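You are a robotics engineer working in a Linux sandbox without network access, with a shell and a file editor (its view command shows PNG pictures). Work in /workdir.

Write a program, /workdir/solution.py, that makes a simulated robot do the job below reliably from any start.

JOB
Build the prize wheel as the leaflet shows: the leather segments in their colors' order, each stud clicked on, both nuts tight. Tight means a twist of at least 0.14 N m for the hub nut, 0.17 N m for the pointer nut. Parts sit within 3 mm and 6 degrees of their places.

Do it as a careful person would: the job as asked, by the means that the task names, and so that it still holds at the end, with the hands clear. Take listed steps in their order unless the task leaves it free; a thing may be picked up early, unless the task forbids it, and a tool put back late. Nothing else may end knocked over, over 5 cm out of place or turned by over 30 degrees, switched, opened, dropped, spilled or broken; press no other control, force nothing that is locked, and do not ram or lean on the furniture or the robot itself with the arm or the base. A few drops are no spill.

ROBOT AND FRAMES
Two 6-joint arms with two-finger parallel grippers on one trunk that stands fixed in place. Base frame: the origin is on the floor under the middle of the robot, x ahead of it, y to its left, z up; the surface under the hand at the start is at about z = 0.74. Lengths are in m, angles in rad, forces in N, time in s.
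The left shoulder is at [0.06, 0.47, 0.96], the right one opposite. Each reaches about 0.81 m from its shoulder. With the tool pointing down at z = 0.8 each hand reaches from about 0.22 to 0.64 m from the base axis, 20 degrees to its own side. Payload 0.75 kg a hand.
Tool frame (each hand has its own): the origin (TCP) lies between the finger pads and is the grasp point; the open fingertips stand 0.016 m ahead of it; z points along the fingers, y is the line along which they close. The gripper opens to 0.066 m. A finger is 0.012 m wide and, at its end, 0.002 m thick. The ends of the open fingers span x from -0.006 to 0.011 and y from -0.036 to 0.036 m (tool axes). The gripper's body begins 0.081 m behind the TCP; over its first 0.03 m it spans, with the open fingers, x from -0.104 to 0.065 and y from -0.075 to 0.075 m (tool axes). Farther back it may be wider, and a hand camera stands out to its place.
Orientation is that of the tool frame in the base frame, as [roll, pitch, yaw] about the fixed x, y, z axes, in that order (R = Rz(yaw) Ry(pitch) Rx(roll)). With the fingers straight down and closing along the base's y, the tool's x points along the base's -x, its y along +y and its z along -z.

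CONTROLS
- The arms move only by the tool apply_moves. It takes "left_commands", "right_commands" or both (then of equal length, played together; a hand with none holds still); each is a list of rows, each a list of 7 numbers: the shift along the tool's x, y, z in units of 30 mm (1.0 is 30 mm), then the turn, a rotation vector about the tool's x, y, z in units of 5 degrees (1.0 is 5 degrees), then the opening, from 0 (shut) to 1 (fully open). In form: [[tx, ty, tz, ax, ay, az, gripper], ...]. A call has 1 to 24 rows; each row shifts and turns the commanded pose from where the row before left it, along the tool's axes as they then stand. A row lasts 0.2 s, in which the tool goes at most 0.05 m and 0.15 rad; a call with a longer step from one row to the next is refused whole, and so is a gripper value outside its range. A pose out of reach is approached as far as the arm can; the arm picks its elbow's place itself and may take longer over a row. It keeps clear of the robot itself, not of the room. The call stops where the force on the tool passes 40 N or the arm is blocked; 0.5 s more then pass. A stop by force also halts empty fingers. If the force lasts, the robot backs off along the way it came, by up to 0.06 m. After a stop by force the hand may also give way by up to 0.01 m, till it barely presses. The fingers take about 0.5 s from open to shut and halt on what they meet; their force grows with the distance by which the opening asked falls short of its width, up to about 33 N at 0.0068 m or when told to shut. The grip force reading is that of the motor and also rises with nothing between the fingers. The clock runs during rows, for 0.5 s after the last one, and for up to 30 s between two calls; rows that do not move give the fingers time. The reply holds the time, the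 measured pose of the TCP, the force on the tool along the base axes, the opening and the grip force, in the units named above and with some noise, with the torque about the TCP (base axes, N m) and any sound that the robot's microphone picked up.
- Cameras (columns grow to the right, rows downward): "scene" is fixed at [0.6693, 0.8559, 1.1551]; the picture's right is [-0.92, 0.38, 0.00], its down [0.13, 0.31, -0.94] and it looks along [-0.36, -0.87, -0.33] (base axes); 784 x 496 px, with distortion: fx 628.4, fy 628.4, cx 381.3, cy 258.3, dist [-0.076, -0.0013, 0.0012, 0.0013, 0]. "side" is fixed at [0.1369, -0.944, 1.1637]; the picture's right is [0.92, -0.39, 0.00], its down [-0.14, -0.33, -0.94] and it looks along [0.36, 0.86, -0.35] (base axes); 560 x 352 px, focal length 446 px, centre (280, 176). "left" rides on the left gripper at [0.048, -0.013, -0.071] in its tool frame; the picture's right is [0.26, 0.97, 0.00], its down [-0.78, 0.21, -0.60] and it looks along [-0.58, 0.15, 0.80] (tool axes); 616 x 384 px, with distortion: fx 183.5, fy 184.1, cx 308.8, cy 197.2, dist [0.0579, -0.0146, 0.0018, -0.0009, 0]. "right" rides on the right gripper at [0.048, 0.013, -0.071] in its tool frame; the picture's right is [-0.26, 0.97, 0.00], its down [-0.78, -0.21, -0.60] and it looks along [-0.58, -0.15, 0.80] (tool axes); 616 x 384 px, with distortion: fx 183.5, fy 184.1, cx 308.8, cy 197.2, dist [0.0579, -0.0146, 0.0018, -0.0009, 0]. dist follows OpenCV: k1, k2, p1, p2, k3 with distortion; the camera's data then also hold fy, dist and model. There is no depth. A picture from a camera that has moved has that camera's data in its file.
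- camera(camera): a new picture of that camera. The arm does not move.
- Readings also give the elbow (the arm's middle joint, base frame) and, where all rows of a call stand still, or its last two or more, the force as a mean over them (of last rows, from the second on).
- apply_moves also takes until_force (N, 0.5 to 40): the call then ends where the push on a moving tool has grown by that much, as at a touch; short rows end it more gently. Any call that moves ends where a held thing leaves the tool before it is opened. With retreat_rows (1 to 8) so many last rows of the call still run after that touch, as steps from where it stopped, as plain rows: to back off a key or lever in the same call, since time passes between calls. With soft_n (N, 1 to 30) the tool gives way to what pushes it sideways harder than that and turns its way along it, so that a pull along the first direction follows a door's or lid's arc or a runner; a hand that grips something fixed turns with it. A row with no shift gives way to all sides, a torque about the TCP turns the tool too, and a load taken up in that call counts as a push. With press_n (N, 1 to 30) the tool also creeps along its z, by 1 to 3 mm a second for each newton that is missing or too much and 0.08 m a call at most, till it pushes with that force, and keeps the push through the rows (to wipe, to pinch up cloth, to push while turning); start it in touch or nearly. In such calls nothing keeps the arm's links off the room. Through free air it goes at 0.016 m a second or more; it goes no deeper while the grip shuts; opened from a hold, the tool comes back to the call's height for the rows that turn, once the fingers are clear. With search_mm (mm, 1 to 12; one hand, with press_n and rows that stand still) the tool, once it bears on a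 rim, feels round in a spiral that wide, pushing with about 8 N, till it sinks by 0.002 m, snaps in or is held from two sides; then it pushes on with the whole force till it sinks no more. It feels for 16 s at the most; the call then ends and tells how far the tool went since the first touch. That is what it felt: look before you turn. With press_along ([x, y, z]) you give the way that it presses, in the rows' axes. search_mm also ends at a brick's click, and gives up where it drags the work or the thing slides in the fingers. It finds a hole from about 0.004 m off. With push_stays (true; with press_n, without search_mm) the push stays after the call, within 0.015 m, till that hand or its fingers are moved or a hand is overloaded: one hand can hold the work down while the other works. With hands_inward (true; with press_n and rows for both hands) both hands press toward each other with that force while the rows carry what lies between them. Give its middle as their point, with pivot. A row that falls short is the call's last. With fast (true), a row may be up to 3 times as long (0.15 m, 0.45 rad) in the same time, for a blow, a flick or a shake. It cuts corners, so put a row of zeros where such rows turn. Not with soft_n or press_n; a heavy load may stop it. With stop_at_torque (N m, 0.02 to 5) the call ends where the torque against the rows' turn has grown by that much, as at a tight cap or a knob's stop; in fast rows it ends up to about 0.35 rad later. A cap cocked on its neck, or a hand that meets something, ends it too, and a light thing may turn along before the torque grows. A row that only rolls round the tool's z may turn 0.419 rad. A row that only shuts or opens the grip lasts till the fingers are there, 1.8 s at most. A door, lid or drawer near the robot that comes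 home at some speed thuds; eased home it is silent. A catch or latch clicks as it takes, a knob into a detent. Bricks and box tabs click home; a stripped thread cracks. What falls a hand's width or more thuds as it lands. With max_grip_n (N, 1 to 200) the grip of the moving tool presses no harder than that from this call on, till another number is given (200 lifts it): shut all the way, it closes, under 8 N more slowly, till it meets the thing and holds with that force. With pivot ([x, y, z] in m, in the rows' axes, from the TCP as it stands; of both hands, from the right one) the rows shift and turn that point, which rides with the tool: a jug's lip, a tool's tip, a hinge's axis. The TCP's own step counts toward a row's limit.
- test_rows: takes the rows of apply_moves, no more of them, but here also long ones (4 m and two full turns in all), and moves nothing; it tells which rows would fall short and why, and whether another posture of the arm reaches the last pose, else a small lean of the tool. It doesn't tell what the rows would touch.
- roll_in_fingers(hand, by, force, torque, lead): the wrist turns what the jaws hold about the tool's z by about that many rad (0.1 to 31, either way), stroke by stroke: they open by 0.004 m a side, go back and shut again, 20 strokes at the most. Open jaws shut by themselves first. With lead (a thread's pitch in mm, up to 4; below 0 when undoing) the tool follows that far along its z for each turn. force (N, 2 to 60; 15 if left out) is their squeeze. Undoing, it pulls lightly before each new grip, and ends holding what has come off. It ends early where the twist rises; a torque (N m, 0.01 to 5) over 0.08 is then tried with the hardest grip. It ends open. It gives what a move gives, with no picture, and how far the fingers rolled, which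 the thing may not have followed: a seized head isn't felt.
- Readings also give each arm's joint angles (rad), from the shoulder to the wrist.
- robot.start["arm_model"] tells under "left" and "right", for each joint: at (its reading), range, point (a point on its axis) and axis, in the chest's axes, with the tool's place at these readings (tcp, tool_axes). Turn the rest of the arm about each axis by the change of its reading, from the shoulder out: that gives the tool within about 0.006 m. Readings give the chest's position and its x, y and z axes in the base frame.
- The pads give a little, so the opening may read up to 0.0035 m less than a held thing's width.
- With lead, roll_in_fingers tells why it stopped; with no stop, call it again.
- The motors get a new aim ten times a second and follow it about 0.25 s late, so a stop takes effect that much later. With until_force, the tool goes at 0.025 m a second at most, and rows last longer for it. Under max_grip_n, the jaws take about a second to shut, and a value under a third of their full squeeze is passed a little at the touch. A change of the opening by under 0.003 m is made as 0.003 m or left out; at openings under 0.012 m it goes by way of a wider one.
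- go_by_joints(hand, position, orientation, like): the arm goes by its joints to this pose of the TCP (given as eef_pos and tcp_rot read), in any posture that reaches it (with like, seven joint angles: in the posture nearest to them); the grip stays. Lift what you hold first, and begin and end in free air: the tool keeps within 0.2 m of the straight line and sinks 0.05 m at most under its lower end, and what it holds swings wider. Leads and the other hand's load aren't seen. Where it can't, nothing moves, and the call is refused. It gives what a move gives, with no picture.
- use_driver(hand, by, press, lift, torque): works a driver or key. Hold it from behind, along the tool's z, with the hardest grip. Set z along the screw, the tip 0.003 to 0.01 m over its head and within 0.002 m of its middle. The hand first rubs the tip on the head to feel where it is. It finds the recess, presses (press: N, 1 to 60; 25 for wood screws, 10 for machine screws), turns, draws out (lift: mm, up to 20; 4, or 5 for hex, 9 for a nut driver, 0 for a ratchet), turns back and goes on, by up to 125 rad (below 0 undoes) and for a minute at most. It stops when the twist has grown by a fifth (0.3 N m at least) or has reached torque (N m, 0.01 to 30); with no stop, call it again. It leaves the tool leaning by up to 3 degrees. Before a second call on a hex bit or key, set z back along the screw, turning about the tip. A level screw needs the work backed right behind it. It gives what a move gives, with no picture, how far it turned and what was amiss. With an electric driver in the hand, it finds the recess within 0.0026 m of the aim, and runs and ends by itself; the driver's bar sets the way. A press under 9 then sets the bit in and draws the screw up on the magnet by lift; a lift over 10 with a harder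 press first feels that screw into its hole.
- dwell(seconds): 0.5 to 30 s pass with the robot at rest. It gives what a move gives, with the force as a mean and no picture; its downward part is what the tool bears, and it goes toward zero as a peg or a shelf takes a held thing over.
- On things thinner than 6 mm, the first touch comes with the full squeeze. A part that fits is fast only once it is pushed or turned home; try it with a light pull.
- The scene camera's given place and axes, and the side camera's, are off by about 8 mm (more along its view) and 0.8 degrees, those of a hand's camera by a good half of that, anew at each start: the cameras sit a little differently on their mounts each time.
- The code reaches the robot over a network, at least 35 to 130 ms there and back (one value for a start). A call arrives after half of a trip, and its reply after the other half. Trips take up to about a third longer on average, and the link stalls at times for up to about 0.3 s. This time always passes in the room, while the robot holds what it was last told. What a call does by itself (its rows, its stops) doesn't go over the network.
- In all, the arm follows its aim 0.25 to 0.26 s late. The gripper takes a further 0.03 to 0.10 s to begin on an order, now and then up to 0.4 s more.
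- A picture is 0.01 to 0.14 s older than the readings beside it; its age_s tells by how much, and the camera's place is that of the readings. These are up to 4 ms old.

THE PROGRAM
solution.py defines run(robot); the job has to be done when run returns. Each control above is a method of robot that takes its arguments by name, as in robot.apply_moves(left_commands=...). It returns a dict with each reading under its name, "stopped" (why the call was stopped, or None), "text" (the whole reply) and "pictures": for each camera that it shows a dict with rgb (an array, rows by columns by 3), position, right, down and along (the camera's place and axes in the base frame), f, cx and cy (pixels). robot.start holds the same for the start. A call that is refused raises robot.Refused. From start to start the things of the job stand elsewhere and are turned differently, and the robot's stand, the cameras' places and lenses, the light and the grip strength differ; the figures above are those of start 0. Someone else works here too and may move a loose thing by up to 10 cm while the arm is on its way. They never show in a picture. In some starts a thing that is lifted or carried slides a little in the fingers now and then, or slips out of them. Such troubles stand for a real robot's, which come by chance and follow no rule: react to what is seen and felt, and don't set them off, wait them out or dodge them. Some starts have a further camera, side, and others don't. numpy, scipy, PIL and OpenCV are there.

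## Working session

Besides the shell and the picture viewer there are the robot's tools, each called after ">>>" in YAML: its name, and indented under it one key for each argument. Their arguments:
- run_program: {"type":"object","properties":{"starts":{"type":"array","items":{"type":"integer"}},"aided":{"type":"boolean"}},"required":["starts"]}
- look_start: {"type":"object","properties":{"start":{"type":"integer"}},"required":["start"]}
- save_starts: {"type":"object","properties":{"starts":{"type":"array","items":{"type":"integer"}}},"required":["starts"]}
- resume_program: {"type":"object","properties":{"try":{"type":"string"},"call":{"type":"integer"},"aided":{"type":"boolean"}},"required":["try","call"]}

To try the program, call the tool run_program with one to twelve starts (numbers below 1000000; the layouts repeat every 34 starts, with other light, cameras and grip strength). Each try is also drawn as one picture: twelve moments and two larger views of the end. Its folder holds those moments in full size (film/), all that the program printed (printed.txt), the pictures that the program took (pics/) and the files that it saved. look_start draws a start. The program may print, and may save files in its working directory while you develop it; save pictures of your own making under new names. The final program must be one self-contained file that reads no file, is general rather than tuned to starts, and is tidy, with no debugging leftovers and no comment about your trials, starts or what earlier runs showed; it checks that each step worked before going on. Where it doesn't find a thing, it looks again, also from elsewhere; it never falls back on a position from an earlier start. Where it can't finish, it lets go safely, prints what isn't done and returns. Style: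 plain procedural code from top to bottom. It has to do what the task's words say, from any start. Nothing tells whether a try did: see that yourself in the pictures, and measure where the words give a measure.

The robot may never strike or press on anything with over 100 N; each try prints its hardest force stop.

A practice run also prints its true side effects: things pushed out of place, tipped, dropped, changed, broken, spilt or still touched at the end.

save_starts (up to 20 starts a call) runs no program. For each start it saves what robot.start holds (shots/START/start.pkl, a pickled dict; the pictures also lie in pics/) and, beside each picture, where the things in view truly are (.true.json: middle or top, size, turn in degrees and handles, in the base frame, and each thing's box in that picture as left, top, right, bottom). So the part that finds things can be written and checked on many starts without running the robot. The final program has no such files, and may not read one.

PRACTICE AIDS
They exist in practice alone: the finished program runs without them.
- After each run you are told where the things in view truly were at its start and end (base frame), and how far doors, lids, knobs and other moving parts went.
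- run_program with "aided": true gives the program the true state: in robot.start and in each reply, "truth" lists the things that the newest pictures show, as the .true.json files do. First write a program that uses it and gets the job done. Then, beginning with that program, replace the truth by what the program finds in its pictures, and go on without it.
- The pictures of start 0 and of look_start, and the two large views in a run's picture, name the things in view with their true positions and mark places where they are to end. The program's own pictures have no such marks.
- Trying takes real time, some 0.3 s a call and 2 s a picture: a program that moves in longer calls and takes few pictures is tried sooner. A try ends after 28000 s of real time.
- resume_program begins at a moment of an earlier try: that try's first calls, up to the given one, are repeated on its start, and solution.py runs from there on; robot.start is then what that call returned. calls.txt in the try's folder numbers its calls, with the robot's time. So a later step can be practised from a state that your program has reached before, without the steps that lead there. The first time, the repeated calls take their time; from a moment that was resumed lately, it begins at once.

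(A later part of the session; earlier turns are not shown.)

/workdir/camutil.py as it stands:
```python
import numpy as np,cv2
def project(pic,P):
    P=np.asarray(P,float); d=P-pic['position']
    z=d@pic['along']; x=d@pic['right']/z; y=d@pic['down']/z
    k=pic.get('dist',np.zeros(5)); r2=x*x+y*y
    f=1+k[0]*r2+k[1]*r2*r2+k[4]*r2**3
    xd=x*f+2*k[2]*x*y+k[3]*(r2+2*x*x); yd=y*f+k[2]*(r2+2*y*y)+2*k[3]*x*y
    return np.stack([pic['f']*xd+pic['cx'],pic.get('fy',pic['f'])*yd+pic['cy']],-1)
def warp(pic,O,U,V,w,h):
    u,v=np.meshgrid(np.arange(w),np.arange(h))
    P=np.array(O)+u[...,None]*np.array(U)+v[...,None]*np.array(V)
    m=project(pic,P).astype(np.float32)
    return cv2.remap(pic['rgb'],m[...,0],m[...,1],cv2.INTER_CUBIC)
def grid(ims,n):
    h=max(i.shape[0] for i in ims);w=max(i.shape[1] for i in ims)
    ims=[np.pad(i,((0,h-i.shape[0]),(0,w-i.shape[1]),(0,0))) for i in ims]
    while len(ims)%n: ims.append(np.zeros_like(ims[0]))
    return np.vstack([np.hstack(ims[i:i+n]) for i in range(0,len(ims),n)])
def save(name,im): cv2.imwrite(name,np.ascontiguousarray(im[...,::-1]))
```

```bash
cd /workdir && cat src/c_edges.py src/d_search.py
```

```text
# ---------------------------------------------------------------- fitting shapes to pictures

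def make_view(hand, picture):
    """A picture without its distortion, with the arm's state when it was taken."""
    lens = np.array([[picture['f'], 0, picture['cx']], [0, picture.get('fy', picture['f']), picture['cy']], [0, 0, 1]])
    maps = cv2.initUndistortRectifyMap(lens, np.asarray(picture.get('dist', np.zeros(5)), float), None, lens,
                                       picture['rgb'].shape[1::-1], cv2.CV_32FC1)
    rgb = cv2.remap(picture['rgb'].astype(np.float32), *maps, cv2.INTER_CUBIC, borderMode=cv2.BORDER_REPLICATE)
    inside = cv2.remap(np.ones(rgb.shape[:2], np.uint8), *maps, cv2.INTER_NEAREST)
    tool = inverse(hand.shoulder) @ camera_reading(picture) @ inverse(hand.mount)
    return Record(hand=hand, joints=joints_for(hand.side, tool), opening=hand.opening, lens=lens,
                  rgb=cv2.GaussianBlur(rgb, (0, 0), 0.5), inside=cv2.erode(inside, np.ones((5, 5)), borderValue=0) > 0,
                  colours=None)


def enter(view):
    """Puts the arm of the estimate where it was for a view."""
    set_joints(view.hand, view.joints)
    view.hand.opening = view.opening


def project(view, points):
    """The pixels of points that are given in the camera's axes."""
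    return (points / np.maximum(points[..., 2:], 1e-3)) @ view.lens[:2].T


def finger_frames(tool, opening):
    return [tool @ pose(side * opening / 2 * Y, np.diag([1, side, 1])) for side in (1, -1)]


def blockers(view, skip=()):
    """The fingers and all known things, as shapes and frames in the camera's axes."""
    to_camera = inverse(place(view.hand.camera))
    found = [(FINGER, frame) for frame in finger_frames(inverse(view.hand.camera.local), view.opening)]
    return found + [(thing.shape, to_camera @ place(thing)) for thing in world.things.values() if thing not in skip]


def near_rays(eye, rays, ball):
    along = np.clip(rays @ (ball.middle - eye) / np.square(rays).sum(1), 0, 1)
    return norm(eye + along[:, None] * rays - ball.middle) < ball.radius + 3 * MM


def hidden(points, bodies, margin):
    """Which points the bodies, grown by a margin, hide from the camera."""
    result = np.zeros(len(points), bool)
    for shape, frame in bodies:
        eye, rays = -frame[:3, 3] @ frame[:3, :3], points @ frame[:3, :3]
        if not near_rays(eye, rays, shape).any():
            continue
        for hull in shape.hulls:
            near = near_rays(eye, rays, hull)
            slope = rays[near] @ hull.planes[:, :3].T + 1e-12
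            reach = (margin - hull.planes[:, 3] - hull.planes[:, :3] @ eye) / slope
            result[near] |= np.where(slope < 0, reach, 0).max(1) < np.where(slope > 0, reach, 1).min(1).clip(max=0.995)
    return result


def visible_edges(view, shape, frame, others):
    """Points along the edges of a shape that the view shows, and the edges' directions."""
    eye = -frame[:3, 3] @ frame[:3, :3]
    facing = np.einsum('ej,ekj->ek', eye - shape.ends[:, 0], shape.normals) > 0
    ends = shape.ends[(facing[:, 0] != facing[:, 1]) | (facing[:, 0] & shape.sharp)]
    span = ends[:, 1] - ends[:, 0]
    lengths = norm(np.cross(span, ends[:, 0] - eye)) / norm(ends - eye).prod(1) * view.lens[0, 0]
    totals = np.cumsum(lengths)
    stations = np.arange(0.5, totals[-1], max(1.5, totals[-1] / 600))
    edge = np.searchsorted(totals, stations)
    points = ends[edge, 1] - span[edge] * ((totals[edge] - stations) / lengths[edge])[:, None]
    seen = carry(frame, points)
    column, row = np.clip(project(view, seen).round(), 0, np.array(view.inside.shape[::-1]) - 1).astype(int).T
    keep = view.inside[row, column] & (seen[:, 2] > 0.02)
    own = ~hidden(seen, [(shape, frame)], -0.15 * MM)
    keep &= own
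    keep[keep] = ~hidden(seen[keep], others, 0.0)
    return points[keep], span[edge][keep], keep.sum() / max(own.sum(), 1)


def find_edges(view, pixels, across, reach):
    """How far along `across` the picture has an edge near each pixel, and how strong it is."""
    steps = np.arange(-reach - 1, reach + 1.01, 0.5)
    line = pixels[:, None] + steps[:, None] * across[:, None]
    along = (across @ [[0, 1], [-1, 0]])[:, None]
    profile = sum(cv2.remap(view.rgb, (line + shift * along).astype(np.float32), None, cv2.INTER_CUBIC,
                            borderMode=cv2.BORDER_REPLICATE) for shift in (-0.8, 0, 0.8)) / 3
    slope = norm(profile[:, 2:] - profile[:, :-2])
    before, here, after = slope[:, :-2], slope[:, 1:-1], slope[:, 2:]
    merit = ((here >= before) & (here > after)) * np.minimum(here, 40) * np.exp(-1.5 * (steps[2:-2] / reach) ** 2)
    best = np.arange(len(pixels)), merit.argmax(1)
    bend = np.minimum(before[best] - 2 * here[best] + after[best], -1e-6)
    offset = np.clip(0.25 * (before[best] - after[best]) / bend, -0.5, 0.5)
    return steps[2:-2][best[1]] + offset, here[best] * (merit[best] > 0)


def edge_rows(view, frame, points, spans):
    """The pixels of edge points, the directions across the edges, and how far nudges move them that way."""
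    seen = carry(frame, points)
    pixels = project(view, seen)
    tangents = project(view, carry(frame, points + 1e-3 * spans)) - pixels
    across = tangents @ [[0, 1], [-1, 0]] / (norm(tangents)[:, None] + 1e-12)
    pull = (across @ view.lens[:2] - (across * pixels).sum(1)[:, None] * Z) / seen[:, 2:] @ frame[:3, :3]
    return pixels, across, np.c_[pull, np.cross(points, pull)]


def fit_shape(view, shape, frame, expected, doubt, others, reaches):
    """Moves a shape, given in the camera's axes, onto the picture's edges; doubt is expected's covariance."""
    stiffness = np.linalg.inv(doubt + 1e-12 * np.eye(6))
    for reach in reaches:
        points, spans, shown = visible_edges(view, shape, frame, others)
        if len(points) < 10:
            return None
        pixels, across, rows = edge_rows(view, frame, points, spans)
        offsets, strengths = find_edges(view, pixels, across, reach)
        step = np.zeros(6)
        for _ in range(4):
            weights = np.minimum(strengths / 20, 1) ** 2 / (1 + ((offsets - rows @ step) / (0.35 * reach)) ** 2)
            weights *= 1 / (0.3 * reach) ** 2 / (3 + len(points) / 40)
            step = np.linalg.solve(rows.T @ (rows * weights[:, None]) + stiffness,
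                                   rows.T @ (weights * offsets) + stiffness @ gap(frame, expected))
        frame, offsets = nudge(frame, step), offsets - rows @ step
    packed = np.linalg.qr(np.c_[rows, offsets] * np.sqrt(weights)[:, None], mode='r')[:6]
    score = np.mean(np.minimum(strengths / 12, 1) / (1 + (offsets / 0.8) ** 4))
    return Record(frame=frame, rows=packed[:, :6], misses=packed[:, 6], score=score, shown=shown, count=len(points))


def absorb(view, thing, sighting):
    """Lets the filter learn from a fitted shape, unless it contradicts what is known."""
    camera = view.hand.camera
    expected = inverse(place(camera)) @ place(thing)
    period = 2 * np.pi / thing.shape.symmetry if thing.shape.symmetry else 1e-3
    turn = pose(rotation=spin(round(heading((inverse(sighting.frame) @ expected)[:, 0]) / period) * period * Z))
    rows = sighting.rows @ adjoint(turn) @ relative_sway(thing, camera)
    misses = sighting.misses - sighting.rows @ adjoint(turn) @ gap(sighting.frame @ turn, expected)
    surprise = misses @ np.linalg.solve(rows @ world.covariance @ rows.T + np.eye(6), misses)
    if surprise < 60:
        correct(rows, misses)
    return surprise < 60


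def track(view, thing):
    """Fits a known thing where it is expected. Tells whether the view bears it out, or None if it can't tell."""
    riders = [other for other in world.things.values() if other.parent is thing and thing.kind == 'disc']
    shape = thing.shape
    if riders:
        shape = solid([hull.points / MM for hull in shape.hulls]
                      + [carry(rider.local, rider.shape.points) / MM for rider in riders])
    expected = inverse(place(view.hand.camera)) @ place(thing)
    rows = relative_sway(thing, view.hand.camera)
    doubt = rows @ world.covariance @ rows.T
    others = blockers(view, [thing] + riders)
    points, spans, shown = visible_edges(view, shape, expected, others)
    if len(points) < 15 or shown < 0.3 and len(points) < 80:
        return None
    sizes, axes = np.linalg.eigh(doubt)
    root = axes * np.sqrt(sizes.clip(0))
    effects = edge_rows(view, expected, points, spans)[2] @ root
    ways = np.linalg.svd(effects, full_matrices=False)[2]
    moves = np.percentile(abs(effects @ ways.T), 90, axis=0)
    reaches = [reach for reach in (9, 6, 4) if reach < 2.5 * norm(moves)] + [3, 2, 1.5]
    starts = [nudge(expected, root @ way * side * pixels / move) for pixels in (7, 14, 21, 28) for side in (1, -1)
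              for way, move in zip(ways[:3], moves) if pixels < 2.2 * move]
    best = None
    for start in [expected] + starts[:12]:
        fit = fit_shape(view, shape, start, expected, doubt, others, reaches)
        if fit and (best is None or fit.score > best.score):
            best = fit
        if best and best.score > 0.85:
            break
    thing.score = best.score if best else 0.0
    return bool(thing.score > (0.45 if riders or thing.kind == 'stud' else 0.55) and absorb(view, thing, best))


# ---------------------------------------------------------------- finding parts by their colour

# Brightness, red over green and green over blue, as logarithms relative to the mat: mean and Cholesky factor.
COLOURS = {
    'mat': ((-0.01, 0.00, 0.00), (0.097, -0.001, 0.015, 0.001, -0.001, 0.015)),
    'wood': ((0.03, 0.29, 0.48), (0.171, -0.032, 0.035, -0.047, 0.049, 0.054)),
    'slate': ((-0.57, -0.04, 0.04), (0.362, 0.035, 0.033, 0.023, -0.001, 0.021)),
    'brown': ((-0.51, 0.39, 0.41), (0.318, -0.008, 0.070, -0.002, 0.106, 0.058)),
    'silver': ((-0.01, 0.09, 0.07), (0.482, -0.006, 0.068, 0.028, 0.027, 0.033)),
    'brass': ((-0.54, 0.29, 0.59), (0.416, -0.052, 0.126, -0.100, 0.247, 0.101)),
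    'orange': ((-0.33, 0.73, 0.57), (0.383, -0.065, 0.113, -0.042, 0.174, 0.087)),
    'red': ((-0.72, 1.09, 0.12), (0.390, -0.131, 0.205, 0.019, 0.021, 0.036)),
    'green': ((-0.64, -0.38, 0.45), (0.387, 0.083, 0.103, -0.031, -0.071, 0.041)),
    'black': ((-1.10, 0.14, 0.08), (0.442, 0.003, 0.045, 0.027, 0.021, 0.036)),
    'yellow': ((-0.40, 0.36, 1.24), (0.294, -0.013, 0.028, -0.130, 0.173, 0.203)),
    'blue': ((-0.53, -0.23, -0.34), (0.341, 0.064, 0.088, 0.043, 0.066, 0.034)),
    'cream': ((0.16, 0.17, 0.28), (0.311, -0.008, 0.036, -0.001, 0.017, 0.025)),
}


def tones_of(view):
    return np.log(cv2.GaussianBlur(view.rgb, (0, 0), 0.6).clip(0) + 8) @ np.float32(
        [[1 / 3, 1, 0], [1 / 3, -1, 1], [1 / 3, 0, -1]])


def mat_tone(tones, rough):
    """The mat's colour among some pixels, of which the darker ones show shadows or the plinth."""
    alike = tones[(abs(tones - rough) < [0.5, 0.05, 0.05]).all(-1)]
    if len(alike) < 1500:
        return rough
    return np.median(alike[alike[:, 0] > np.percentile(alike[:, 0], 80) - 0.2], 0)


def learn_cast(views):
    """Learns how the mat looks to a camera from the middle of the work area."""
    tones, grid = [], np.dstack(np.meshgrid(np.arange(330, 580, 3), np.arange(-250, 250, 3), [MAT / MM])) * MM
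    for view in views:
        enter(view)
        seen = carry(inverse(place(view.hand.camera)), grid)
        pixels = project(view, seen).astype(np.float32)
        shown = cv2.remap(open_pixels(view, blockers(view), 9), pixels, None, cv2.INTER_NEAREST) > 0
        tones.append(cv2.remap(tones_of(view), pixels, None, cv2.INTER_NEAREST)[shown & (seen[..., 2] > 0.02)])
    tones = np.vstack(tones)
    views[0].hand.mat_tone = mat_tone(tones, np.median(tones[tones[:, 0] > np.median(tones[:, 0])], 0))


def colour_map(view):
    """The name of each pixel's colour."""
    if view.colours is None:
        tones = tones_of(view)
        tones -= mat_tone(tones[view.inside], view.hand.mat_tone)
        glaring = view.rgb[..., 0] > 245
        tones[glaring, 0] = 0.2
        tones[glaring, 1] = np.maximum(tones[glaring, 1], 0.6 * tones[glaring, 2])
        costs = []
        for mean, spread in COLOURS.values():
            factor = np.zeros((3, 3), np.float32)
            factor[np.tril_indices(3)] = spread
            scaled = (tones - np.float32(mean)) @ np.linalg.inv(factor).T
            costs.append(np.einsum('ijk,ijk->ij', scaled, scaled) / 2 + np.log(factor.diagonal()).sum())
        view.colours = np.argmin(costs, 0).astype(np.uint8)
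    return view.colours


def paint(view, shape, frame, canvas, corner=(0, 0)):
    """Fills a shape's silhouette into a part of the picture."""
    for hull in shape.hulls:
        seen = carry(frame, hull.points)
        if seen[:, 2].max() > 0.01:
            pixels = (project(view, seen) - corner).clip(-8000, 8000)
            cv2.fillConvexPoly(canvas, cv2.convexHull((pixels * 4).astype(np.int32)), 1, cv2.LINE_8, 2)
    return canvas


def spot(view, pixels, height):
    """Where the rays of pixels meet a level plane, and how deep in the picture that is."""
    camera = place(view.hand.camera)
    rays = (pixels - view.lens[:2, 2]) / view.lens.diagonal()[:2] @ camera[:3, :2].T + camera[:3, 2]
    depth = (height - camera[2, 3]) / np.minimum(rays[..., 2], -1e-3)
    return camera[:3, 3] + depth[..., None] * rays, depth


def pixel_grid(view):
    return np.dstack(np.indices(view.inside.shape, np.float32)[::-1])


def disk(size):
    return cv2.getStructuringElement(cv2.MORPH_ELLIPSE, (size, size))


def open_pixels(view, bodies, margin):
    """The mask of the pixels that none of the bodies covers."""
    taken = (~view.inside).astype(np.uint8)
    for body in bodies:
        paint(view, *body, taken)
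    return 1 - cv2.dilate(taken, disk(margin))


def on_mat(points, margin=0.0):
    """Whether points lie over the mat, at least a margin inside its edge."""
    return (abs(carry(inverse(place(world.things['mat'])), points)[..., :2]) < MAT_SIZE / 2 - margin).all(-1)


def floor_height(point):
    return MAT if 'mat' not in world.things or on_mat(point) else TABLE


def in_work_area(points):
    """Leaves out the floor beyond the table and the leaflet."""
    inside = (points[..., 0] > 0.17) & (points[..., 0] < 0.82) & (abs(points[..., 1]) < 0.78)
    if 'mat' in world.things:
        offset = points - place(world.things['mat'])[:3, 3]
        inside &= (offset[..., 0] < MAT_SIZE[0] / 2 + 0.015) | (abs(offset[..., 1]) > 0.25)
        inside &= (offset[..., 0] > -MAT_SIZE[0] / 2 - 0.05) & (abs(offset[..., 1]) < 0.58)
    return inside


def stances(kind, tumbled):
    """The ways in which a part may rest, as rotations."""
    symmetry = SHAPES[kind].symmetry
    yaws = np.arange(0, 360 / symmetry, 15) * DEG if symmetry else [0]
    found = [spin(yaw * Z) for yaw in yaws]
    if tumbled and kind in ('bush', 'post', 'hub nut'):
        found += [spin(yaw * Z) @ spin(90 * DEG * Y) for yaw in np.arange(0, 360, 22.5) * DEG]
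    if tumbled and kind == 'hub nut':
        found.append(spin(np.pi * X))
    return found


def rested(shape, rotation, point):
    """The pose of a shape that lies with its middle over a point."""
    position = point - rotation @ shape.middle
    position[2] = floor_height(point) - (shape.points @ rotation[2]).min()
    return pose(position, rotation)


def resting_doubt(shape, frame, shift=0.03, turn=0.4):
    """The covariance of a part's pose that its resting on the mat or the table leaves."""
    outline = carry(frame, shape.points)
    if 'mat' not in world.things:
        height, tilt = 5 * MM, 0.03
    elif on_mat(carry(frame, shape.middle), 6 * MM) or not on_mat(outline, -4 * MM).any():
        height, tilt = 0.3 * MM, 0.003
    else:
        height, tilt = 6 * MM, 0.15
    if abs(wrap(lean(frame), 90 * DEG)) > 5 * DEG:
        tilt = 0.15
    axes = adjoint(inverse(frame) @ pose(carry(frame, shape.middle)))
    return axes @ np.diag(np.square([shift, shift, height, tilt, tilt, turn])) @ axes.T


def cover_blob(view, shape, rotation, point, blob, free, corner):
    """Slides a shape's silhouette onto a patch of colour. Gives how well they agree, and the pose."""
    to_camera = inverse(place(view.hand.camera))
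    for _ in range(4):
        frame = rested(shape, rotation, point)
        full = paint(view, shape, to_camera @ frame, np.zeros_like(blob), corner)
        size = 2 * int(2 + 0.15 * np.sqrt(np.count_nonzero(full))) + 1
        near = cv2.dilate(full, np.ones((size, size))) & blob
        own, other = cv2.moments(full & free), cv2.moments(near)
        if min(own['m00'], other['m00']) < 12:
            return 0.0, frame
        centres = np.array([[m['m10'] / m['m00'], m['m01'] / m['m00']] for m in (own, other)]) + corner
        point = point + np.diff(spot(view, centres, carry(frame, shape.middle)[2])[0], axis=0)[0]
    shared = np.count_nonzero(full & near)
    return shared / (own['m00'] + other['m00'] - shared), frame


def search(view, kind, colour, skip=(), tumbled=False, around=None):
    """The sightings of a kind of part that the view holds, apart from things that are known."""
    shape, camera = SHAPES[kind], place(view.hand.camera)
    others = blockers(view, list(skip) + [world.things.get('mat')])
    free = open_pixels(view, others, 3)
    ground, depth = spot(view, pixel_grid(view), MAT + shape.height / 2)
    blob = (colour_map(view) == list(COLOURS).index(colour)).astype(np.uint8)
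    blob = cv2.morphologyEx(cv2.morphologyEx(blob, cv2.MORPH_OPEN, np.ones((2, 2))), cv2.MORPH_CLOSE, disk(5)) & free
    scale = view.lens[0, 0] / depth
    thickness = cv2.distanceTransform(blob, cv2.DIST_L2, 5) / scale
    cores = (thickness > 0.28 * np.ptp(shape.points, axis=0)[:2].min()) & in_work_area(ground)
    cores &= norm(ground - camera[:3, 3]) < 1.7 * (camera[2, 3] - MAT)
    if around is not None:
        cores &= norm(ground[..., :2] - around[0][:2]) < around[1]
    count, labels, stats, _ = cv2.connectedComponentsWithStats(cores.astype(np.uint8))
    found = []
    for label in range(1, count):
        left, top, wide, high, _ = stats[label]
        rows, columns = np.nonzero(labels[top:top + high, left:left + wide] == label)
        deepest = thickness[top + rows, left + columns].argmax()
        row, column = top + rows[deepest], left + columns[deepest]
        if thickness[row, column] > 1.5 * shape.radius:
            continue
        span = int(3 * shape.radius * scale[row, column])
        corner = np.maximum([column - span, row - span], 0)
        window = np.s_[corner[1]:row + span, corner[0]:column + span]
        covers = [cover_blob(view, shape, rotation, ground[row, column], blob[window], free[window], corner)
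                  for rotation in stances(kind, tumbled)]
        for overlap, frame in sorted(covers, key=lambda cover: -cover[0])[:4]:
            if overlap > 0.5:
                start, resting = inverse(camera) @ frame, resting_doubt(shape, frame)
                rows = adjoint(inverse(frame)) @ sway(view.hand.camera)
                reaches = [r for r in (12, 9, 6, 4) if r < 0.3 * shape.radius * scale[row, column]] + [3, 2, 2, 1.5]
                fit = fit_shape(view, shape, start, start, resting + rows @ world.covariance @ rows.T, others, reaches)
                if fit and fit.shown > 0.4:
                    fit.view, fit.overlap, fit.rest, fit.label = view, overlap, frame, label
                    fit.point = carry(camera @ fit.frame, shape.middle)
                    fit.merit = fit.score + 0.5 * overlap + 0.2 * fit.shown
                    found.append(fit)
    return sorted(found, key=lambda fit: -fit.merit)
```

```bash
cd /workdir && cat src/d_tiny.py src/e_survey.py dev.py thr.py
```

```text
# ---------------------------------------------------------------- finding small shiny parts by their outline

# The radius and the height (mm) of the circle that each of them shows from above.
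CIRCLES = {'pointer nut': (12.2, 13.5), 'stud': (7.8, 7.5)}
ALL_STANCES = [spin(yaw * Z) @ spin(tilt * DEG * Y) for tilt in (0, 30, 60, 90, 110, 130, 155, 180)
               for yaw in np.linspace(0, 2 * np.pi, max(1, round(18 * np.sin(tilt * DEG))), endpoint=False)]


def edge_field(rgb):
    """A complex number for each pixel: near one in size at a clear edge, with twice the edge's angle."""
    tones = np.log(rgb.clip(0) + 16)
    slopes = (cv2.Sobel(tones, cv2.CV_32F, 1, 0) + 1j * cv2.Sobel(tones, cv2.CV_32F, 0, 1)) / 8
    return np.square(slopes).sum(2) / (np.square(abs(slopes)).sum(2) + 0.027 ** 2)


def round_spots(views, kind, skip):
    """The places at which the views, seen from above, agree on a circle like that of a part; the best first."""
    radius, height = CIRCLES[kind]
    corner = np.array([0.2, -0.7])
    grid = np.dstack(np.meshgrid(corner[0] + np.arange(580) * MM, corner[1] + np.arange(1400) * MM, [0], indexing='ij'))
    floors = np.where(on_mat(grid, -1 * MM), MAT, TABLE)
    steps = np.arange(-int(radius) - 4, int(radius) + 5)
    offsets = np.add.outer(1j * steps, steps)
    ring = np.exp(-0.5 * np.square((abs(offsets) - radius) / 1.1))
    kernel = ring / ring.sum() * np.exp(2j * np.angle(offsets))
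    totals, weights = np.zeros((2, *floors.shape), np.float32)
    for view in views:
        enter(view)
        camera = place(view.hand.camera)
        free, reach = open_pixels(view, blockers(view, [*skip, world.things['mat']]), 5), camera[2, 3] - MAT
        first, last = ((camera[:2, 3] + np.array([[-reach], [reach]]) - corner) / MM).clip(0).astype(int)
        window = np.s_[first[0]:last[0], first[1]:last[1]]
        for floor in np.unique(floors[window]):
            points = grid[window] + (floor + height * MM) * Z
            seen = carry(inverse(camera), points)
            pixels = project(view, seen).astype(np.float32)
            shown = cv2.remap(free, pixels, None, cv2.INTER_NEAREST) * (seen[..., 2] > 0.02)
            field = edge_field(cv2.remap(view.rgb, pixels, None, cv2.INTER_CUBIC)) * shown
            fit = cv2.filter2D(field.real, -1, kernel.real) + cv2.filter2D(field.imag, -1, kernel.imag)
            weight = shown * (floors[window] == floor) * (1 - (norm((points - camera[:3, 3])[..., :2]) / reach) ** 2)
            totals[window] += weight.clip(0) * cv2.dilate(fit, disk(3))
            weights[window] += weight.clip(0)
    for hand in world.hands.values():
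        recall(hand)
    merit = totals / (weights + 0.4) * in_work_area(grid)
    peaks = (merit == cv2.dilate(merit, disk(2 * int(radius) + 5))) & (merit > 0.2)
    log('spots', kind, np.sort(merit[peaks])[::-1][:8].round(2))
    return list((grid[peaks] + (floors[peaks, None] + height * MM) * Z)[np.argsort(-merit[peaks])])


def match_stance(views, shape, point, skip):
    """The pose in which a part near a point best explains some close views, and how well it does."""
    steps = np.arange(-10, 11) * MM
    shifts = np.dstack(np.meshgrid(steps, steps, [0]))
    floors = {floor_height(point + 0.015 * spin(k * Z)[:, 0]) for k in range(6)}
    frames = [raised(rested(shape, rotation, point), floor - floor_height(point))
              for rotation in ALL_STANCES for floor in floors]
    totals = np.zeros((len(frames), *shifts.shape[:2]))
    for view in views:
        enter(view)
        to_camera, others = inverse(place(view.hand.camera)), blockers(view, skip)
        field, tones = edge_field(view.rgb) * view.inside, np.log(view.rgb.clip(0).mean(2) + 16)
        moves = project(view, carry(to_camera, point + shifts)) - project(view, carry(to_camera, point))
        girth = np.pi * shape.width * view.lens[0, 0] / carry(to_camera, point)[2] / 1.5

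        def sample(image, pixels):
            cells = np.clip((pixels + moves[:, :, None]).round().astype(int), 0, np.array(image.shape[::-1]) - 1)
            return image[cells[..., 1], cells[..., 0]]

        for frame, total in zip(to_camera @ frames, totals):
            points, spans, _ = visible_edges(view, shape, frame, others)
            pixels, across, _ = edge_rows(view, frame, points, spans)
            merit = ((sample(field, pixels) * (across @ [1, -1j]) ** 2).real - 0.15).sum(2) / girth
            for rim in shape.holes:
                centre = carry(frame, rim.mean(0))
                facing = -centre @ frame[:3, 2] / norm(centre) * (1 if rim[0, 2] > 0 else -1)
                hole, face = (sample(tones, project(view, centre + size * (carry(frame, rim) - centre)))
                              for size in (0.4, 1.7))
                darkness = np.percentile(face, 25, axis=2) - hole.mean(2)
                merit += np.clip(2 * facing - 0.5, 0, 1) * np.clip(0.6 * darkness - 0.18, -0.3, 0.18)
            total += cv2.dilate(merit, disk(3)) / len(views)
    totals += np.interp([lean(frame) / DEG for frame in frames], (0, 30, 60, 90), (0.12, -0.1, -0.1, 0))[:, None, None]
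    D.match = totals, frames
    best = np.unravel_index(totals.argmax(), totals.shape)
    return pose(shifts[best[1:]]) @ frames[best[0]], totals[best]


SEGMENTS = ('blue', 'cream', 'red', 'green', 'black', 'yellow')
STUDS = tuple(f'stud {number}' for number in range(1, 7))
PARTS = {'plinth': ('plinth', 'slate'), 'disc': ('disc', 'brown'), **{name: ('segment', name) for name in SEGMENTS},
         'cover': ('cover', 'silver'), 'bush': ('bush', 'silver'), 'arrow': ('arrow', 'orange'),
         'post': ('post', 'brown'), 'hub nut': ('hub nut', 'black'), 'pointer nut': ('pointer nut', None),
         **{name: ('stud', None) for name in STUDS}}


def find_camera_mount(views):
    """Learns how a camera sits on its gripper from the fingers in its pictures."""
    view = Record(**vars(views[0]))
    view.rgb = np.percentile([other.rgb for other in views], 75, axis=0).astype(np.float32)
    camera, sides = view.hand.camera, finger_frames(np.eye(4), view.opening)
    blades = solid([carry(side, BLADE * MM) / MM for side in sides])
    blades.sharp[:] = False
    for reaches in ((24, 18, 12, 9, 6, 4), (4, 3, 2, 1.5)):
        tool = inverse(camera.local)
        rows = relative_sway(view.hand.wobble, camera)
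        roots = [(solid([KNUCKLE * [1.1, 1, 1], FINGER_ROOT]), tool @ side) for side in sides]
        if reaches[0] > 4:
            fit = Record(frame=tool)
        fit = fit_shape(view, blades, fit.frame, tool, rows @ world.covariance @ rows.T, roots, reaches)
    if fit.score > 0.6:
        correct(0.5 * fit.rows @ rows, 0.5 * (fit.misses - fit.rows @ gap(fit.frame, tool)))
    return fit.score


def find_mat(views):
    cell, seen = 4 * MM, np.zeros((250, 400), np.uint8)
    for view in views:
        enter(view)
        ground = spot(view, pixel_grid(view), MAT)[0]
        blue = cv2.erode(((colour_map(view) == 0) & view.inside).astype(np.uint8), disk(3)) > 0
        near = norm(ground - place(view.hand.camera)[:3, 3]) < 0.45
        cells = ((ground[blue & near & in_work_area(ground), :2] + [0, 0.8]) / cell).astype(int)
        seen[cells[:, 0], cells[:, 1]] = 1
    seen = cv2.morphologyEx(cv2.morphologyEx(seen, cv2.MORPH_CLOSE, disk(3)), cv2.MORPH_OPEN, disk(5))
    if not seen.any():
        raise Trouble('the mat is not to be seen')
    corners = (cv2.boxPoints(cv2.minAreaRect(cv2.findNonZero(seen)))[:, ::-1] + 0.5) * cell - [0, 0.8]
    short = min(corners[1] - corners[0], corners[2] - corners[1], key=norm)
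    mat = put_thing('mat', 'mat', pose([*corners.mean(0), TABLE], spin(wrap(heading(short), np.pi) * Z)),
                    np.diag(np.square([5 * MM, 5 * MM, 0.1 * MM, 1e-4, 1e-4, 0.01])))
    for view in views:
        enter(view)
        track(view, mat)


def find_part(name, views, tumbled=False, around=None):
    """Searches views for a part and enters it where it shows best. Tells whether it was found."""
    kind, colour = PARTS[name]
    skip = [world.things.get(name)]
    found = []
    for view in views:
        enter(view)
        best_of_patch = {fit.label: fit for fit in reversed(search(view, kind, colour, skip, tumbled, around))}
        found += [fit for fit in best_of_patch.values() if fit.score > 0.6]
    groups = [sorted((fit for fit in found if norm(fit.point - first.point) < doubt_of_place(first)),
                     key=lambda fit: -fit.merit) for first in found]
    for hand in world.hands.values():
        recall(hand)
    group = max(groups, key=lambda fits: fits[0].merit + 0.1 * (fits[1].merit if fits[1:] else 0), default=None)
    if group is None or group[0].merit < 1.2:
        return False
    thing = put_thing(name, kind, group[0].rest, resting_doubt(SHAPES[kind], group[0].rest))
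    for fit in group:
        if fit.merit > 1.2:
            enter(fit.view)
            absorb(fit.view, thing, fit)
            recall(fit.view.hand)
    return True


def match_part(name, views, point):
    """Enters a small part as close views show it near a point. Tells whether it is there."""
    kind = PARTS[name][0]
    frame, merit = match_stance(views, SHAPES[kind], point, [world.things.get(name)])
    log('match', name, '%.2f lean %.0f' % (merit, lean(frame) / DEG), ((carry(frame, SHAPES[kind].middle) - point) * 1e3).round(1))
    if merit > 0.42:
        thing = put_thing(name, kind, frame, resting_doubt(SHAPES[kind], frame, 2 * MM, 0.15))
        for view in views:
            enter(view)
            log('  track', track(view, thing), '%.2f' % thing.score)
    recall(views[0].hand)
    return merit > 0.42


def doubt_of_place(fit):
    return 0.012 if 'mat' in world.things else 0.05


def study(views):
    """Works out the arms' errors, the mat and all parts from a round of pictures."""
    for hand in world.hands.values():
        own = [view for view in views if view.hand is hand]
        find_camera_mount(own)
        learn_cast(own)
    large = [name for name, (kind, _) in PARTS.items() if kind not in CIRCLES]
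    for name in large:
        find_part(name, views)
    find_mat(views)
    for name in large:
        if find_part(name, views):
            world.things[name].sure = True
    for kind in CIRCLES:
        for name, point in zip([name for name in PARTS if PARTS[name][0] == kind], round_spots(views, kind, [])):
            frame = rested(SHAPES[kind], np.eye(3), point)
            put_thing(name, kind, frame, resting_doubt(SHAPES[kind], frame, 3 * MM))
import os,glob,pickle,sys
os.environ['OMP_NUM_THREADS']='1';os.environ['OPENBLAS_NUM_THREADS']='1'
exec(compile(''.join(open(f).read() for f in sorted(glob.glob('/workdir/src/*.py'))+['/workdir/hooks.py']),'core','exec'))
cv2.setNumThreads(1)
from camutil import grid,save
np.set_printoptions(precision=3,suppress=True,linewidth=200)
START0=pickle.load(open('/workdir/shots/0/start.pkl','rb'))
def overlay(view,bodies,k=2,others=None,col=(0,255,0),im=None,gamma=1):
    if im is None: im=cv2.resize((255*(view.rgb.clip(0,255)/255)**gamma).astype(np.uint8),None,fx=k,fy=k,interpolation=cv2.INTER_CUBIC)
    for i,(shape,frame) in enumerate(bodies):
        p,_,_=visible_edges(view,shape,frame,bodies[:i]+bodies[i+1:] if others is None else others)
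        for u in project(view,carry(frame,p)):
            a=np.round((u+0.5)*k-0.5).astype(int)
            if 0<=a[1]<im.shape[0] and 0<=a[0]<im.shape[1]: im[a[1],a[0]]=col
    return im
def logview(l):
    h=world.hands[l['cam']];h.opening=l['r'][l['cam']+'_grip_width'];return make_view(h,l['pic'])
def truth_err(T,quiet=False):
    out=[]
    for t in T:
        w=t['name'].split();n=w[0] if 'segment' in w else w[-1]
        c=[x for k,x in world.things.items() if k.split()[0]==n]
        if not c: out.append(n+':MISSING');continue
        th=min(c,key=lambda x:norm(carry(place(x),x.shape.middle)-t['centre']));F=place(th);e=(carry(F,th.shape.middle)-t['centre'])*1e3
        out.append('%s(%.0f %.0f %.0f%s)'%(n,*e,' t%.0f/%d'%(lean(F)/DEG,t['tilt']) if t['tilt'] or lean(F)>2*DEG else ''))
    return ' '.join(out)
def scene(view,k=1,**kw):
    enter(view);b=blockers(view);return overlay(view,b,k,**kw)
RUNS25=[137,139,140,141,146,148,153,157,159,162,166,167]
def load25(s):
    D.robot=None
    views,low,close,studs,shift=load_state(f'/workdir/runs/025_start{s}/data.pkl')
    for v in views+low+[v for c in close for v in c[2]]: v.rgb=v.rgb.astype(np.float32)
    return views,low,close,studs,shift
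def crop_at(v,point,k=3,half=24,bodies=(),gamma=0.8):
    enter(v);C=inverse(place(v.hand.camera));u=project(v,carry(C,point)).round().astype(int)
    im=overlay(v,[(s,C@F) for s,F in bodies],k,others=blockers(v,[t for t in world.things.values() if t.kind=='stud']),gamma=gamma)
    im=np.pad(im,((half*k,half*k),(half*k,half*k),(0,0)))
    if not (0<=u[0]<616 and 0<=u[1]<384): return np.zeros((2*half*k,2*half*k,3),np.uint8)
    return im[u[1]*k:(u[1]+2*half)*k,u[0]*k:(u[0]+2*half)*k].copy()
import re,sys,glob
import numpy as np
run=sys.argv[1];kinds=sys.argv[2].split(',')
for f in sorted(glob.glob(f'runs/{run}_start*/log.txt')):
    s=f.split('start')[1].split('/')[0];cur=None
    for l in open(f):
        m=re.match(r'\[(\d+) \d+\] (.*)',l)
        if not m: continue
        t=m.group(2)
        if t.startswith('PLAN'): plan=re.sub(r"np.float64|[()',]",'',t.split('(',1)[-1])
        if t.startswith('STATE') and '_held' in t: cur=t[6:t.index('_held')];out=[];c0=m.group(1)
        if cur:
            w=t.split()[0]
            if w in('ready','touch','bear','stir','lower'):
                v=[float(x) for x in re.findall(r'-?\d+\.?\d*',t)];out.append('%s(%.1f %.1f %.1f)'%(w[0],*v[:3]))
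            if w=='pull': out.append('P'+t.split()[1][:4])
            if w in('LEFT','TROUBLE'):
                if any(k in cur for k in kinds): print(s,c0,cur,plan,' '.join(out if len(out)<15 else out[:9]+['..%d..'%len(out)]+out[-4:]),'TROUBLE' if w[0]=='T' else '')
                cur=None
```

```bash
cd /workdir && python3 thr.py 028 stud | cut -c1-330
```

```text
204 287 stud 1 left 10 0 1.83 r(-1.1 0.2 11.7) t(0.2 -0.4 7.1) b(0.9 0.0 3.6) l(1.5 0.5 -0.9) 
204 320 stud 2 left 15 0 2.21 r(0.0 -4.4 19.6) t(0.6 -4.5 18.8) b(0.2 -3.3 18.5) s(1.5 -2.4 18.5) r(2.0 1.2 17.1) t(5.1 -0.2 16.3) b(5.3 -0.2 16.0) s(5.5 1.1 16.3) r(5.9 1.9 15.9) ..18.. b(0.7 -2.1 15.7) s(0.6 -1.8 16.1) r(2.3 -1.1 16.2) t(3.2 -2.1 16.0) TROUBLE
204 391 stud 2 left 10 0 2.17 r(0.8 -0.9 12.7) t(-1.0 0.9 7.9) b(-1.0 1.0 6.6) s(-1.4 0.3 6.9) r(0.1 -0.1 12.3) t(-2.6 0.1 6.9) b(-2.7 0.1 6.8) s(-2.6 -0.2 6.9) r(0.7 -0.2 12.2) t(1.6 -0.8 6.7) b(1.5 2.1 1.4) l(1.6 0.2 -1.7) 
204 452 stud 3 left 10 0 1.87 r(-0.3 0.3 11.9) t(1.1 -1.1 9.5) b(0.4 0.8 6.1) s(1.9 2.6 3.5) l(2.5 2.3 -1.1) 
204 493 stud 4 left 10 0 1.92 r(0.3 0.1 11.7) t(0.3 1.5 6.6) b(0.3 0.1 6.4) s(0.3 0.6 6.7) r(-0.1 -1.8 15.2) t(0.3 0.5 7.4) b(-0.3 -0.0 6.2) s(3.4 4.1 0.2) l(3.5 2.6 -1.9) 
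204 546 stud 5 left 10 0 2.03 r(0.3 0.3 11.7) t(0.8 0.7 5.7) b(1.1 1.1 4.3) l(1.0 1.2 -0.7) 
204 579 stud 6 left -25 0 3.16 r(0.7 -3.7 21.4) t(0.9 -3.9 21.0) b(0.9 -4.2 21.1) s(1.0 -3.5 21.4) r(-0.1 -4.4 20.9) t(0.8 -5.7 20.6) b(4.6 3.5 9.4) s(4.8 8.5 -1.6) l(5.8 6.0 -1.8) 
205 260 stud 1 right 5 0 1.61 r(-0.3 -0.2 11.9) t(-0.0 0.8 6.6) b(-1.1 -0.8 1.6) l(-0.9 -1.1 -0.6) 
205 290 stud 2 left 10 0 1.71 r(-0.0 -0.1 12.0) t(0.6 -1.4 8.0) b(0.7 -1.0 7.0) s(-1.0 0.8 1.9) l(-0.4 0.6 -0.2) 
205 321 stud 3 left 5 0 1.83 r(-0.1 -0.3 11.9) t(-0.3 -0.2 7.3) b(-1.1 0.2 4.2) l(-1.2 -0.2 0.8) 
205 369 stud 4 left 5 0 1.52 r(0.5 0.3 11.5) t(-0.5 -2.0 8.2) b(-0.2 -2.0 7.2) s(-0.8 -2.1 7.1) r(-1.2 -0.8 13.7) t(-0.5 -1.1 7.4) b(-0.3 -1.0 7.2) s(-0.2 -0.3 7.0) r(1.5 -0.2 14.1) ..48.. r(-2.2 1.9 11.7) t(-3.0 0.1 8.5) b(-3.3 0.3 6.7) s(-3.6 0.5 6.5) TROUBLE
205 510 stud 4 left 5 0 1.47 r(-0.2 0.4 11.4) t(0.4 0.8 7.8) b(-2.5 0.1 1.8) l(-1.5 0.3 -0.6) 
205 564 stud 5 right 5 0 1.8 r(-0.3 -0.5 11.7) t(0.3 0.8 7.5) b(0.4 0.9 6.3) s(0.3 -0.1 6.6) r(0.5 0.2 11.5) t(0.6 0.3 7.3) b(0.8 0.1 6.5) s(0.6 -0.7 6.7) r(0.3 -0.1 11.2) t(1.1 -1.3 7.5) b(0.0 -1.2 1.8) l(1.1 -1.3 -1.6) 
205 750 stud 6 left 5 0 2.28 r(0.1 0.4 12.1) t(0.5 0.4 6.3) b(0.3 1.4 2.4) l(0.3 1.4 -0.2) 
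207 406 stud 1 left 0 0 1.2 r(0.4 -0.6 14.0) t(-0.8 -1.6 8.1) b(-1.3 -2.1 7.2) s(-1.1 -2.6 6.8) r(-0.6 -0.5 14.9) t(1.0 0.5 6.2) b(0.3 1.8 1.9) l(0.3 2.0 -0.5) 
207 447 stud 2 left 0 0 1.32 r(1.5 1.4 12.9) t(0.2 -0.5 5.9) b(-0.7 -0.5 2.6) l(-0.8 -0.3 -0.3) 
207 479 stud 3 left 5 0 1.62 r(-0.2 -0.4 11.0) t(-0.1 -0.7 8.1) b(-0.2 -0.7 7.2) s(-0.3 -0.7 7.0) r(0.2 0.3 11.6) t(0.2 0.2 7.0) b(-1.4 0.9 2.3) l(-1.6 1.5 -0.5) 
207 518 stud 4 left 10 0 2.43 r(-0.2 0.0 12.9) t(0.1 0.4 8.6) b(-2.3 2.4 1.7) l(0.3 0.6 0.0) 
207 552 stud 5 left 20 0 3.6 r(-0.4 -0.3 13.0) t(1.2 0.2 8.0) b(1.7 1.2 6.3) s(1.8 4.9 2.3) l(3.0 4.5 -0.2) 
207 628 stud 6 left 0 0 2.28 r(1.0 1.4 11.5) t(0.5 -1.4 7.5) b(0.3 0.3 2.8) l(0.3 0.2 0.4) 
208 315 stud 1 left 10 0 2.01 r(0.2 0.1 13.0) t(0.1 -1.2 9.3) b(-1.8 -0.5 7.2) s(-1.3 -0.5 7.1) r(-0.9 0.0 11.3) t(0.3 -1.4 8.3) b(0.1 -0.8 6.9) s(-0.9 -0.5 7.0) r(2.0 -1.0 11.6) ..20.. r(-0.4 -1.4 12.9) t(-0.6 -1.6 7.2) b(-1.6 0.2 4.2) l(-1.3 0.0 0.8) 
208 386 stud 2 left 15 0 2.03 r(0.5 -0.7 13.1) t(-0.9 -1.8 8.4) b(0.4 3.8 0.2) l(0.2 0.6 -0.6) 
208 422 stud 3 right 10 0 2.14 r(-2.6 -0.8 11.5) t(-0.5 -0.9 9.1) b(-0.0 -1.0 7.9) s(-0.8 -2.2 8.0) r(0.6 -0.3 15.2) t(0.1 2.3 9.3) b(0.8 1.2 8.1) s(0.0 1.0 8.2) r(0.7 -0.1 10.9) ..48.. r(-3.1 0.6 11.7) t(-3.0 3.2 8.5) b(-2.7 3.1 8.0) s(-2.6 4.3 7.9) TROUBLE
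208 560 stud 3 right 10 0 2.16 r(-0.3 -0.3 11.1) t(-0.0 0.2 5.5) b(-1.3 -5.0 0.2) l(0.4 -3.0 0.1) 
208 612 stud 4 left 10 0 2.24 r(0.7 -1.1 13.8) t(-0.4 -1.5 7.0) b(-1.0 -1.2 4.5) l(-0.5 -1.7 0.4) 
208 689 stud 5 left 10 0 2.88 r(0.4 -0.1 10.3) t(0.3 -1.2 7.0) b(-0.1 -0.5 4.9) s(-0.5 -0.8 4.7) r(0.2 -0.7 12.3) t(0.4 -0.8 7.0) b(0.1 -0.5 6.3) s(-0.2 -0.8 2.0) l(0.7 -0.4 0.5) 
208 741 stud 6 left 10 0 2.95 r(0.0 -0.2 11.3) t(1.0 0.0 6.9) b(-2.6 -0.9 3.3) l(-2.0 -0.8 0.5) 
210 290 stud 1 left 0 0 1.11 r(0.1 -1.2 9.7) t(1.3 0.1 7.3) b(0.5 1.0 1.9) l(0.7 0.2 0.1) 
210 396 stud 2 left 0 0 1.58 r(0.7 -0.2 11.1) t(-0.4 -1.2 8.7) b(0.3 1.2 3.4) l(0.4 0.8 0.7) 
210 459 stud 3 left 10 0 1.86 r(1.8 -0.4 13.2) t(0.3 -0.5 7.1) b(-1.6 3.6 2.4) l(-0.7 1.9 0.3) 
210 576 stud 4 left 15 0 2.17 r(-1.7 2.1 9.4) t(-0.1 -0.9 8.1) b(0.5 -1.3 7.6) s(-0.1 0.3 7.8) r(0.2 0.6 11.5) t(1.7 -1.2 8.2) b(-0.9 1.2 2.8) l(-0.3 -0.5 0.2) 
211 343 stud 1 left 5 0 1.86 r(-0.2 -0.6 12.1) t(-0.1 -0.2 8.2) b(-0.0 0.3 6.9) s(0.9 0.6 7.1) r(0.2 -0.4 11.6) t(0.2 1.1 6.7) b(0.5 1.1 3.0) l(0.6 1.0 -0.1) 
211 381 stud 2 left 10 0 2.33 r(0.2 0.0 11.1) t(0.3 -1.0 8.8) b(0.3 0.1 7.9) s(0.6 0.2 7.8) r(0.1 0.3 12.1) t(1.6 -0.6 8.8) b(0.6 2.1 3.9) l(0.6 0.8 0.3) 
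211 423 stud 3 left 15 0 2.42 r(1.0 -0.1 13.5) t(-0.9 -1.5 8.5) b(-0.8 -1.4 7.0) s(-0.5 -1.8 6.9) r(-0.5 -0.9 13.9) t(1.9 0.3 6.2) b(-0.3 2.7 0.9) l(1.3 1.2 0.2) 
211 470 stud 4 right 20 0 2.3 r(-0.0 0.1 11.7) t(0.1 0.2 8.1) b(0.2 -0.1 7.3) s(-0.3 -0.3 7.3) r(0.3 -0.2 12.7) t(0.1 -0.6 7.9) b(-0.6 -1.2 6.8) s(-0.6 -1.4 6.8) r(1.7 0.0 12.6) ..28.. r(-1.5 -0.7 12.4) t(-1.7 0.1 6.4) b(-4.0 -1.7 4.4) l(-3.3 -1.4 -1.3) 
211 586 stud 5 left 5 0 1.25 r(-5.3 -6.1 19.5) t(-4.6 -5.4 18.8) b(-4.2 -5.1 17.8) s(-4.5 -6.5 16.6) r(1.9 3.6 7.9) t(4.5 2.8 2.2) b(4.7 3.9 -1.4) l(4.9 3.1 -2.1) 
211 670 stud 6 left 5 0 2.24 r(0.4 0.6 11.5) t(0.2 -1.4 7.8) b(1.5 1.0 3.5) l(1.4 1.4 -1.3) 
212 331 stud 1 right 0 0 1.51 r(0.4 0.2 12.8) t(-0.1 1.2 6.7) b(-1.3 -0.9 1.6) l(0.1 0.1 -0.6) 
212 366 stud 2 left 15 0 2.17 r(0.4 0.6 11.3) t(0.9 1.3 7.5) b(0.8 1.8 6.3) s(1.8 1.6 6.0) r(0.4 -0.3 12.3) t(-0.5 -0.9 7.3) b(-0.8 -0.4 6.1) s(-0.5 0.1 6.1) r(-0.0 0.7 10.7) ..20.. r(0.2 -1.6 13.8) t(0.6 -1.8 6.7) b(-1.8 0.6 -0.8) l(0.2 -0.2 -2.0) 
212 434 stud 3 left -30 0 3.69 r(0.4 0.1 12.1) t(-0.3 0.3 6.0) b(-0.3 1.3 4.4) l(0.4 0.0 4.4) s(0.4 -0.4 4.5) l(0.7 -0.6 4.2) s(0.6 -0.0 4.4) l(0.0 0.6 4.2) s(0.4 -0.1 4.4) 
212 490 stud 4 left 10 0 2.64 r(-0.1 0.2 11.3) t(0.8 -0.7 7.7) b(2.5 3.8 1.4) l(2.7 3.0 0.9) 
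212 544 stud 5 right -5 0 2.89 r(-0.6 1.7 13.0) t(0.4 1.6 7.7) b(-0.6 1.1 3.7) l(-0.7 1.2 0.9) 
212 602 stud 6 right -5 0 2.98 r(0.3 0.4 12.2) t(-0.4 0.3 8.6) b(-0.5 0.6 8.0) s(-0.0 -0.0 7.5) r(-0.5 -0.3 12.7) t(0.5 -0.6 8.4) b(-0.7 -1.3 3.4) l(-0.3 -0.8 -0.0) 
213 324 stud 1 right 0 0 1.04 r(-0.2 -2.0 12.1) t(2.8 0.3 8.5) b(2.7 1.1 7.3) s(2.8 1.0 7.0) r(-1.5 -2.1 11.4) t(2.4 1.6 8.1) b(2.0 2.1 6.9) s(-0.8 1.5 5.6) r(1.6 -1.8 10.3) ..44.. r(2.4 0.9 12.6) t(2.9 1.6 7.8) b(2.8 1.9 4.6) l(0.3 1.9 0.7) 
213 445 stud 2 right 0 0 1.12 r(0.6 0.1 12.6) t(-0.3 1.5 8.0) b(-0.1 1.7 6.8) s(-0.0 1.6 6.9) r(0.1 0.1 12.6) t(-1.3 0.1 6.9) b(-1.0 -0.5 6.7) s(-0.8 0.2 6.8) r(1.4 0.7 14.2) t(1.7 -0.8 6.3) b(0.7 -2.3 2.3) l(1.4 -1.4 -0.5) 
213 499 stud 3 right 15 0 2.5 r(-0.4 -0.1 11.5) t(0.4 1.2 7.9) b(0.6 1.0 7.6) s(0.7 1.0 7.5) r(0.3 0.0 12.6) t(-0.0 0.2 7.7) b(-0.3 -0.1 7.0) s(0.6 0.3 7.1) r(1.5 -0.2 12.3) ..43.. l(2.3 -2.6 2.7) s(4.4 -2.0 2.4) l(3.6 -2.3 1.8) s(2.3 -2.1 1.5) 
213 607 stud 4 left 10 0 2.56 r(-0.2 0.5 13.0) t(-0.2 -2.3 9.7) b(-1.6 -2.1 7.4) s(-0.3 -1.7 9.0) r(0.4 0.0 12.7) t(-0.3 -0.5 9.3) b(-2.3 -0.1 7.4) s(-1.0 -2.0 9.0) r(-0.4 0.2 12.9) ..32.. r(1.0 -1.2 12.5) t(1.1 -2.2 8.2) b(0.5 0.9 2.2) l(0.9 -0.3 1.3) 
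213 703 stud 5 left 10 0 3.05 r(-1.2 0.2 11.5) t(1.7 -0.6 8.6) b(-1.4 1.7 3.1) l(-0.1 0.6 1.3) 
213 753 stud 6 left 5 0 1.79 r(0.2 0.0 11.1) t(-0.0 0.5 4.0) b(-0.8 0.5 2.9) l(-1.0 0.5 1.1) 
214 302 stud 1 right 0 0 1.38 r(-0.2 0.0 11.2) t(-0.9 0.3 7.2) b(-0.6 0.7 7.0) s(-0.8 1.3 7.1) r(1.0 0.6 12.1) t(0.2 0.1 5.0) b(-0.2 -0.6 0.6) l(-0.3 -0.6 -0.7) 
214 343 stud 2 left 10 0 2.36 r(-0.2 0.1 12.3) t(1.6 1.0 6.1) b(1.5 1.0 6.1) s(-0.0 1.6 6.2) r(-1.0 0.4 10.8) t(-0.7 -1.6 9.6) b(-1.9 0.4 6.6) s(-2.8 0.5 6.9) r(1.2 -0.0 12.7) t(0.4 -1.2 7.7) b(0.5 -0.1 4.9) s(-2.8 -0.5 0.2) l(-2.5 -0.2 -0.7) 
214 390 stud 3 right 30 0 3.44 r(-0.2 0.4 13.2) t(-0.1 -0.1 8.8) b(-1.4 -0.3 7.9) s(-1.2 -0.7 7.7) r(-0.6 1.9 12.5) t(-0.1 1.0 8.7) b(-0.2 -0.0 7.3) s(-2.1 -0.7 7.5) r(1.4 0.5 11.4) t(0.7 -0.1 5.7) b(-3.2 -1.1 2.4) l(-0.9 -0.4 0.2) 
214 480 stud 4 left 10 0 1.94 r(-0.5 -0.5 12.3) t(0.6 -0.4 6.6) b(0.4 0.4 2.9) l(0.3 0.1 -0.4) 
214 527 stud 5 left 10 0 2.39 r(-0.6 0.5 12.4) t(2.0 1.6 8.7) b(0.1 1.7 6.9) s(0.3 1.3 8.3) r(0.3 0.2 11.8) t(-0.9 -1.1 7.5) b(-1.3 -0.8 6.3) s(-2.3 -1.8 6.4) r(1.2 -0.1 10.9) t(0.5 -0.4 7.1) b(0.8 1.0 5.1) s(1.6 1.9 1.7) l(1.6 1.4 -1.8) 
214 595 stud 6 right 0 0 1.94 r(0.1 0.4 11.9) t(0.7 -0.5 7.1) b(0.2 -0.6 3.7) l(-0.2 -0.9 0.1) 
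```

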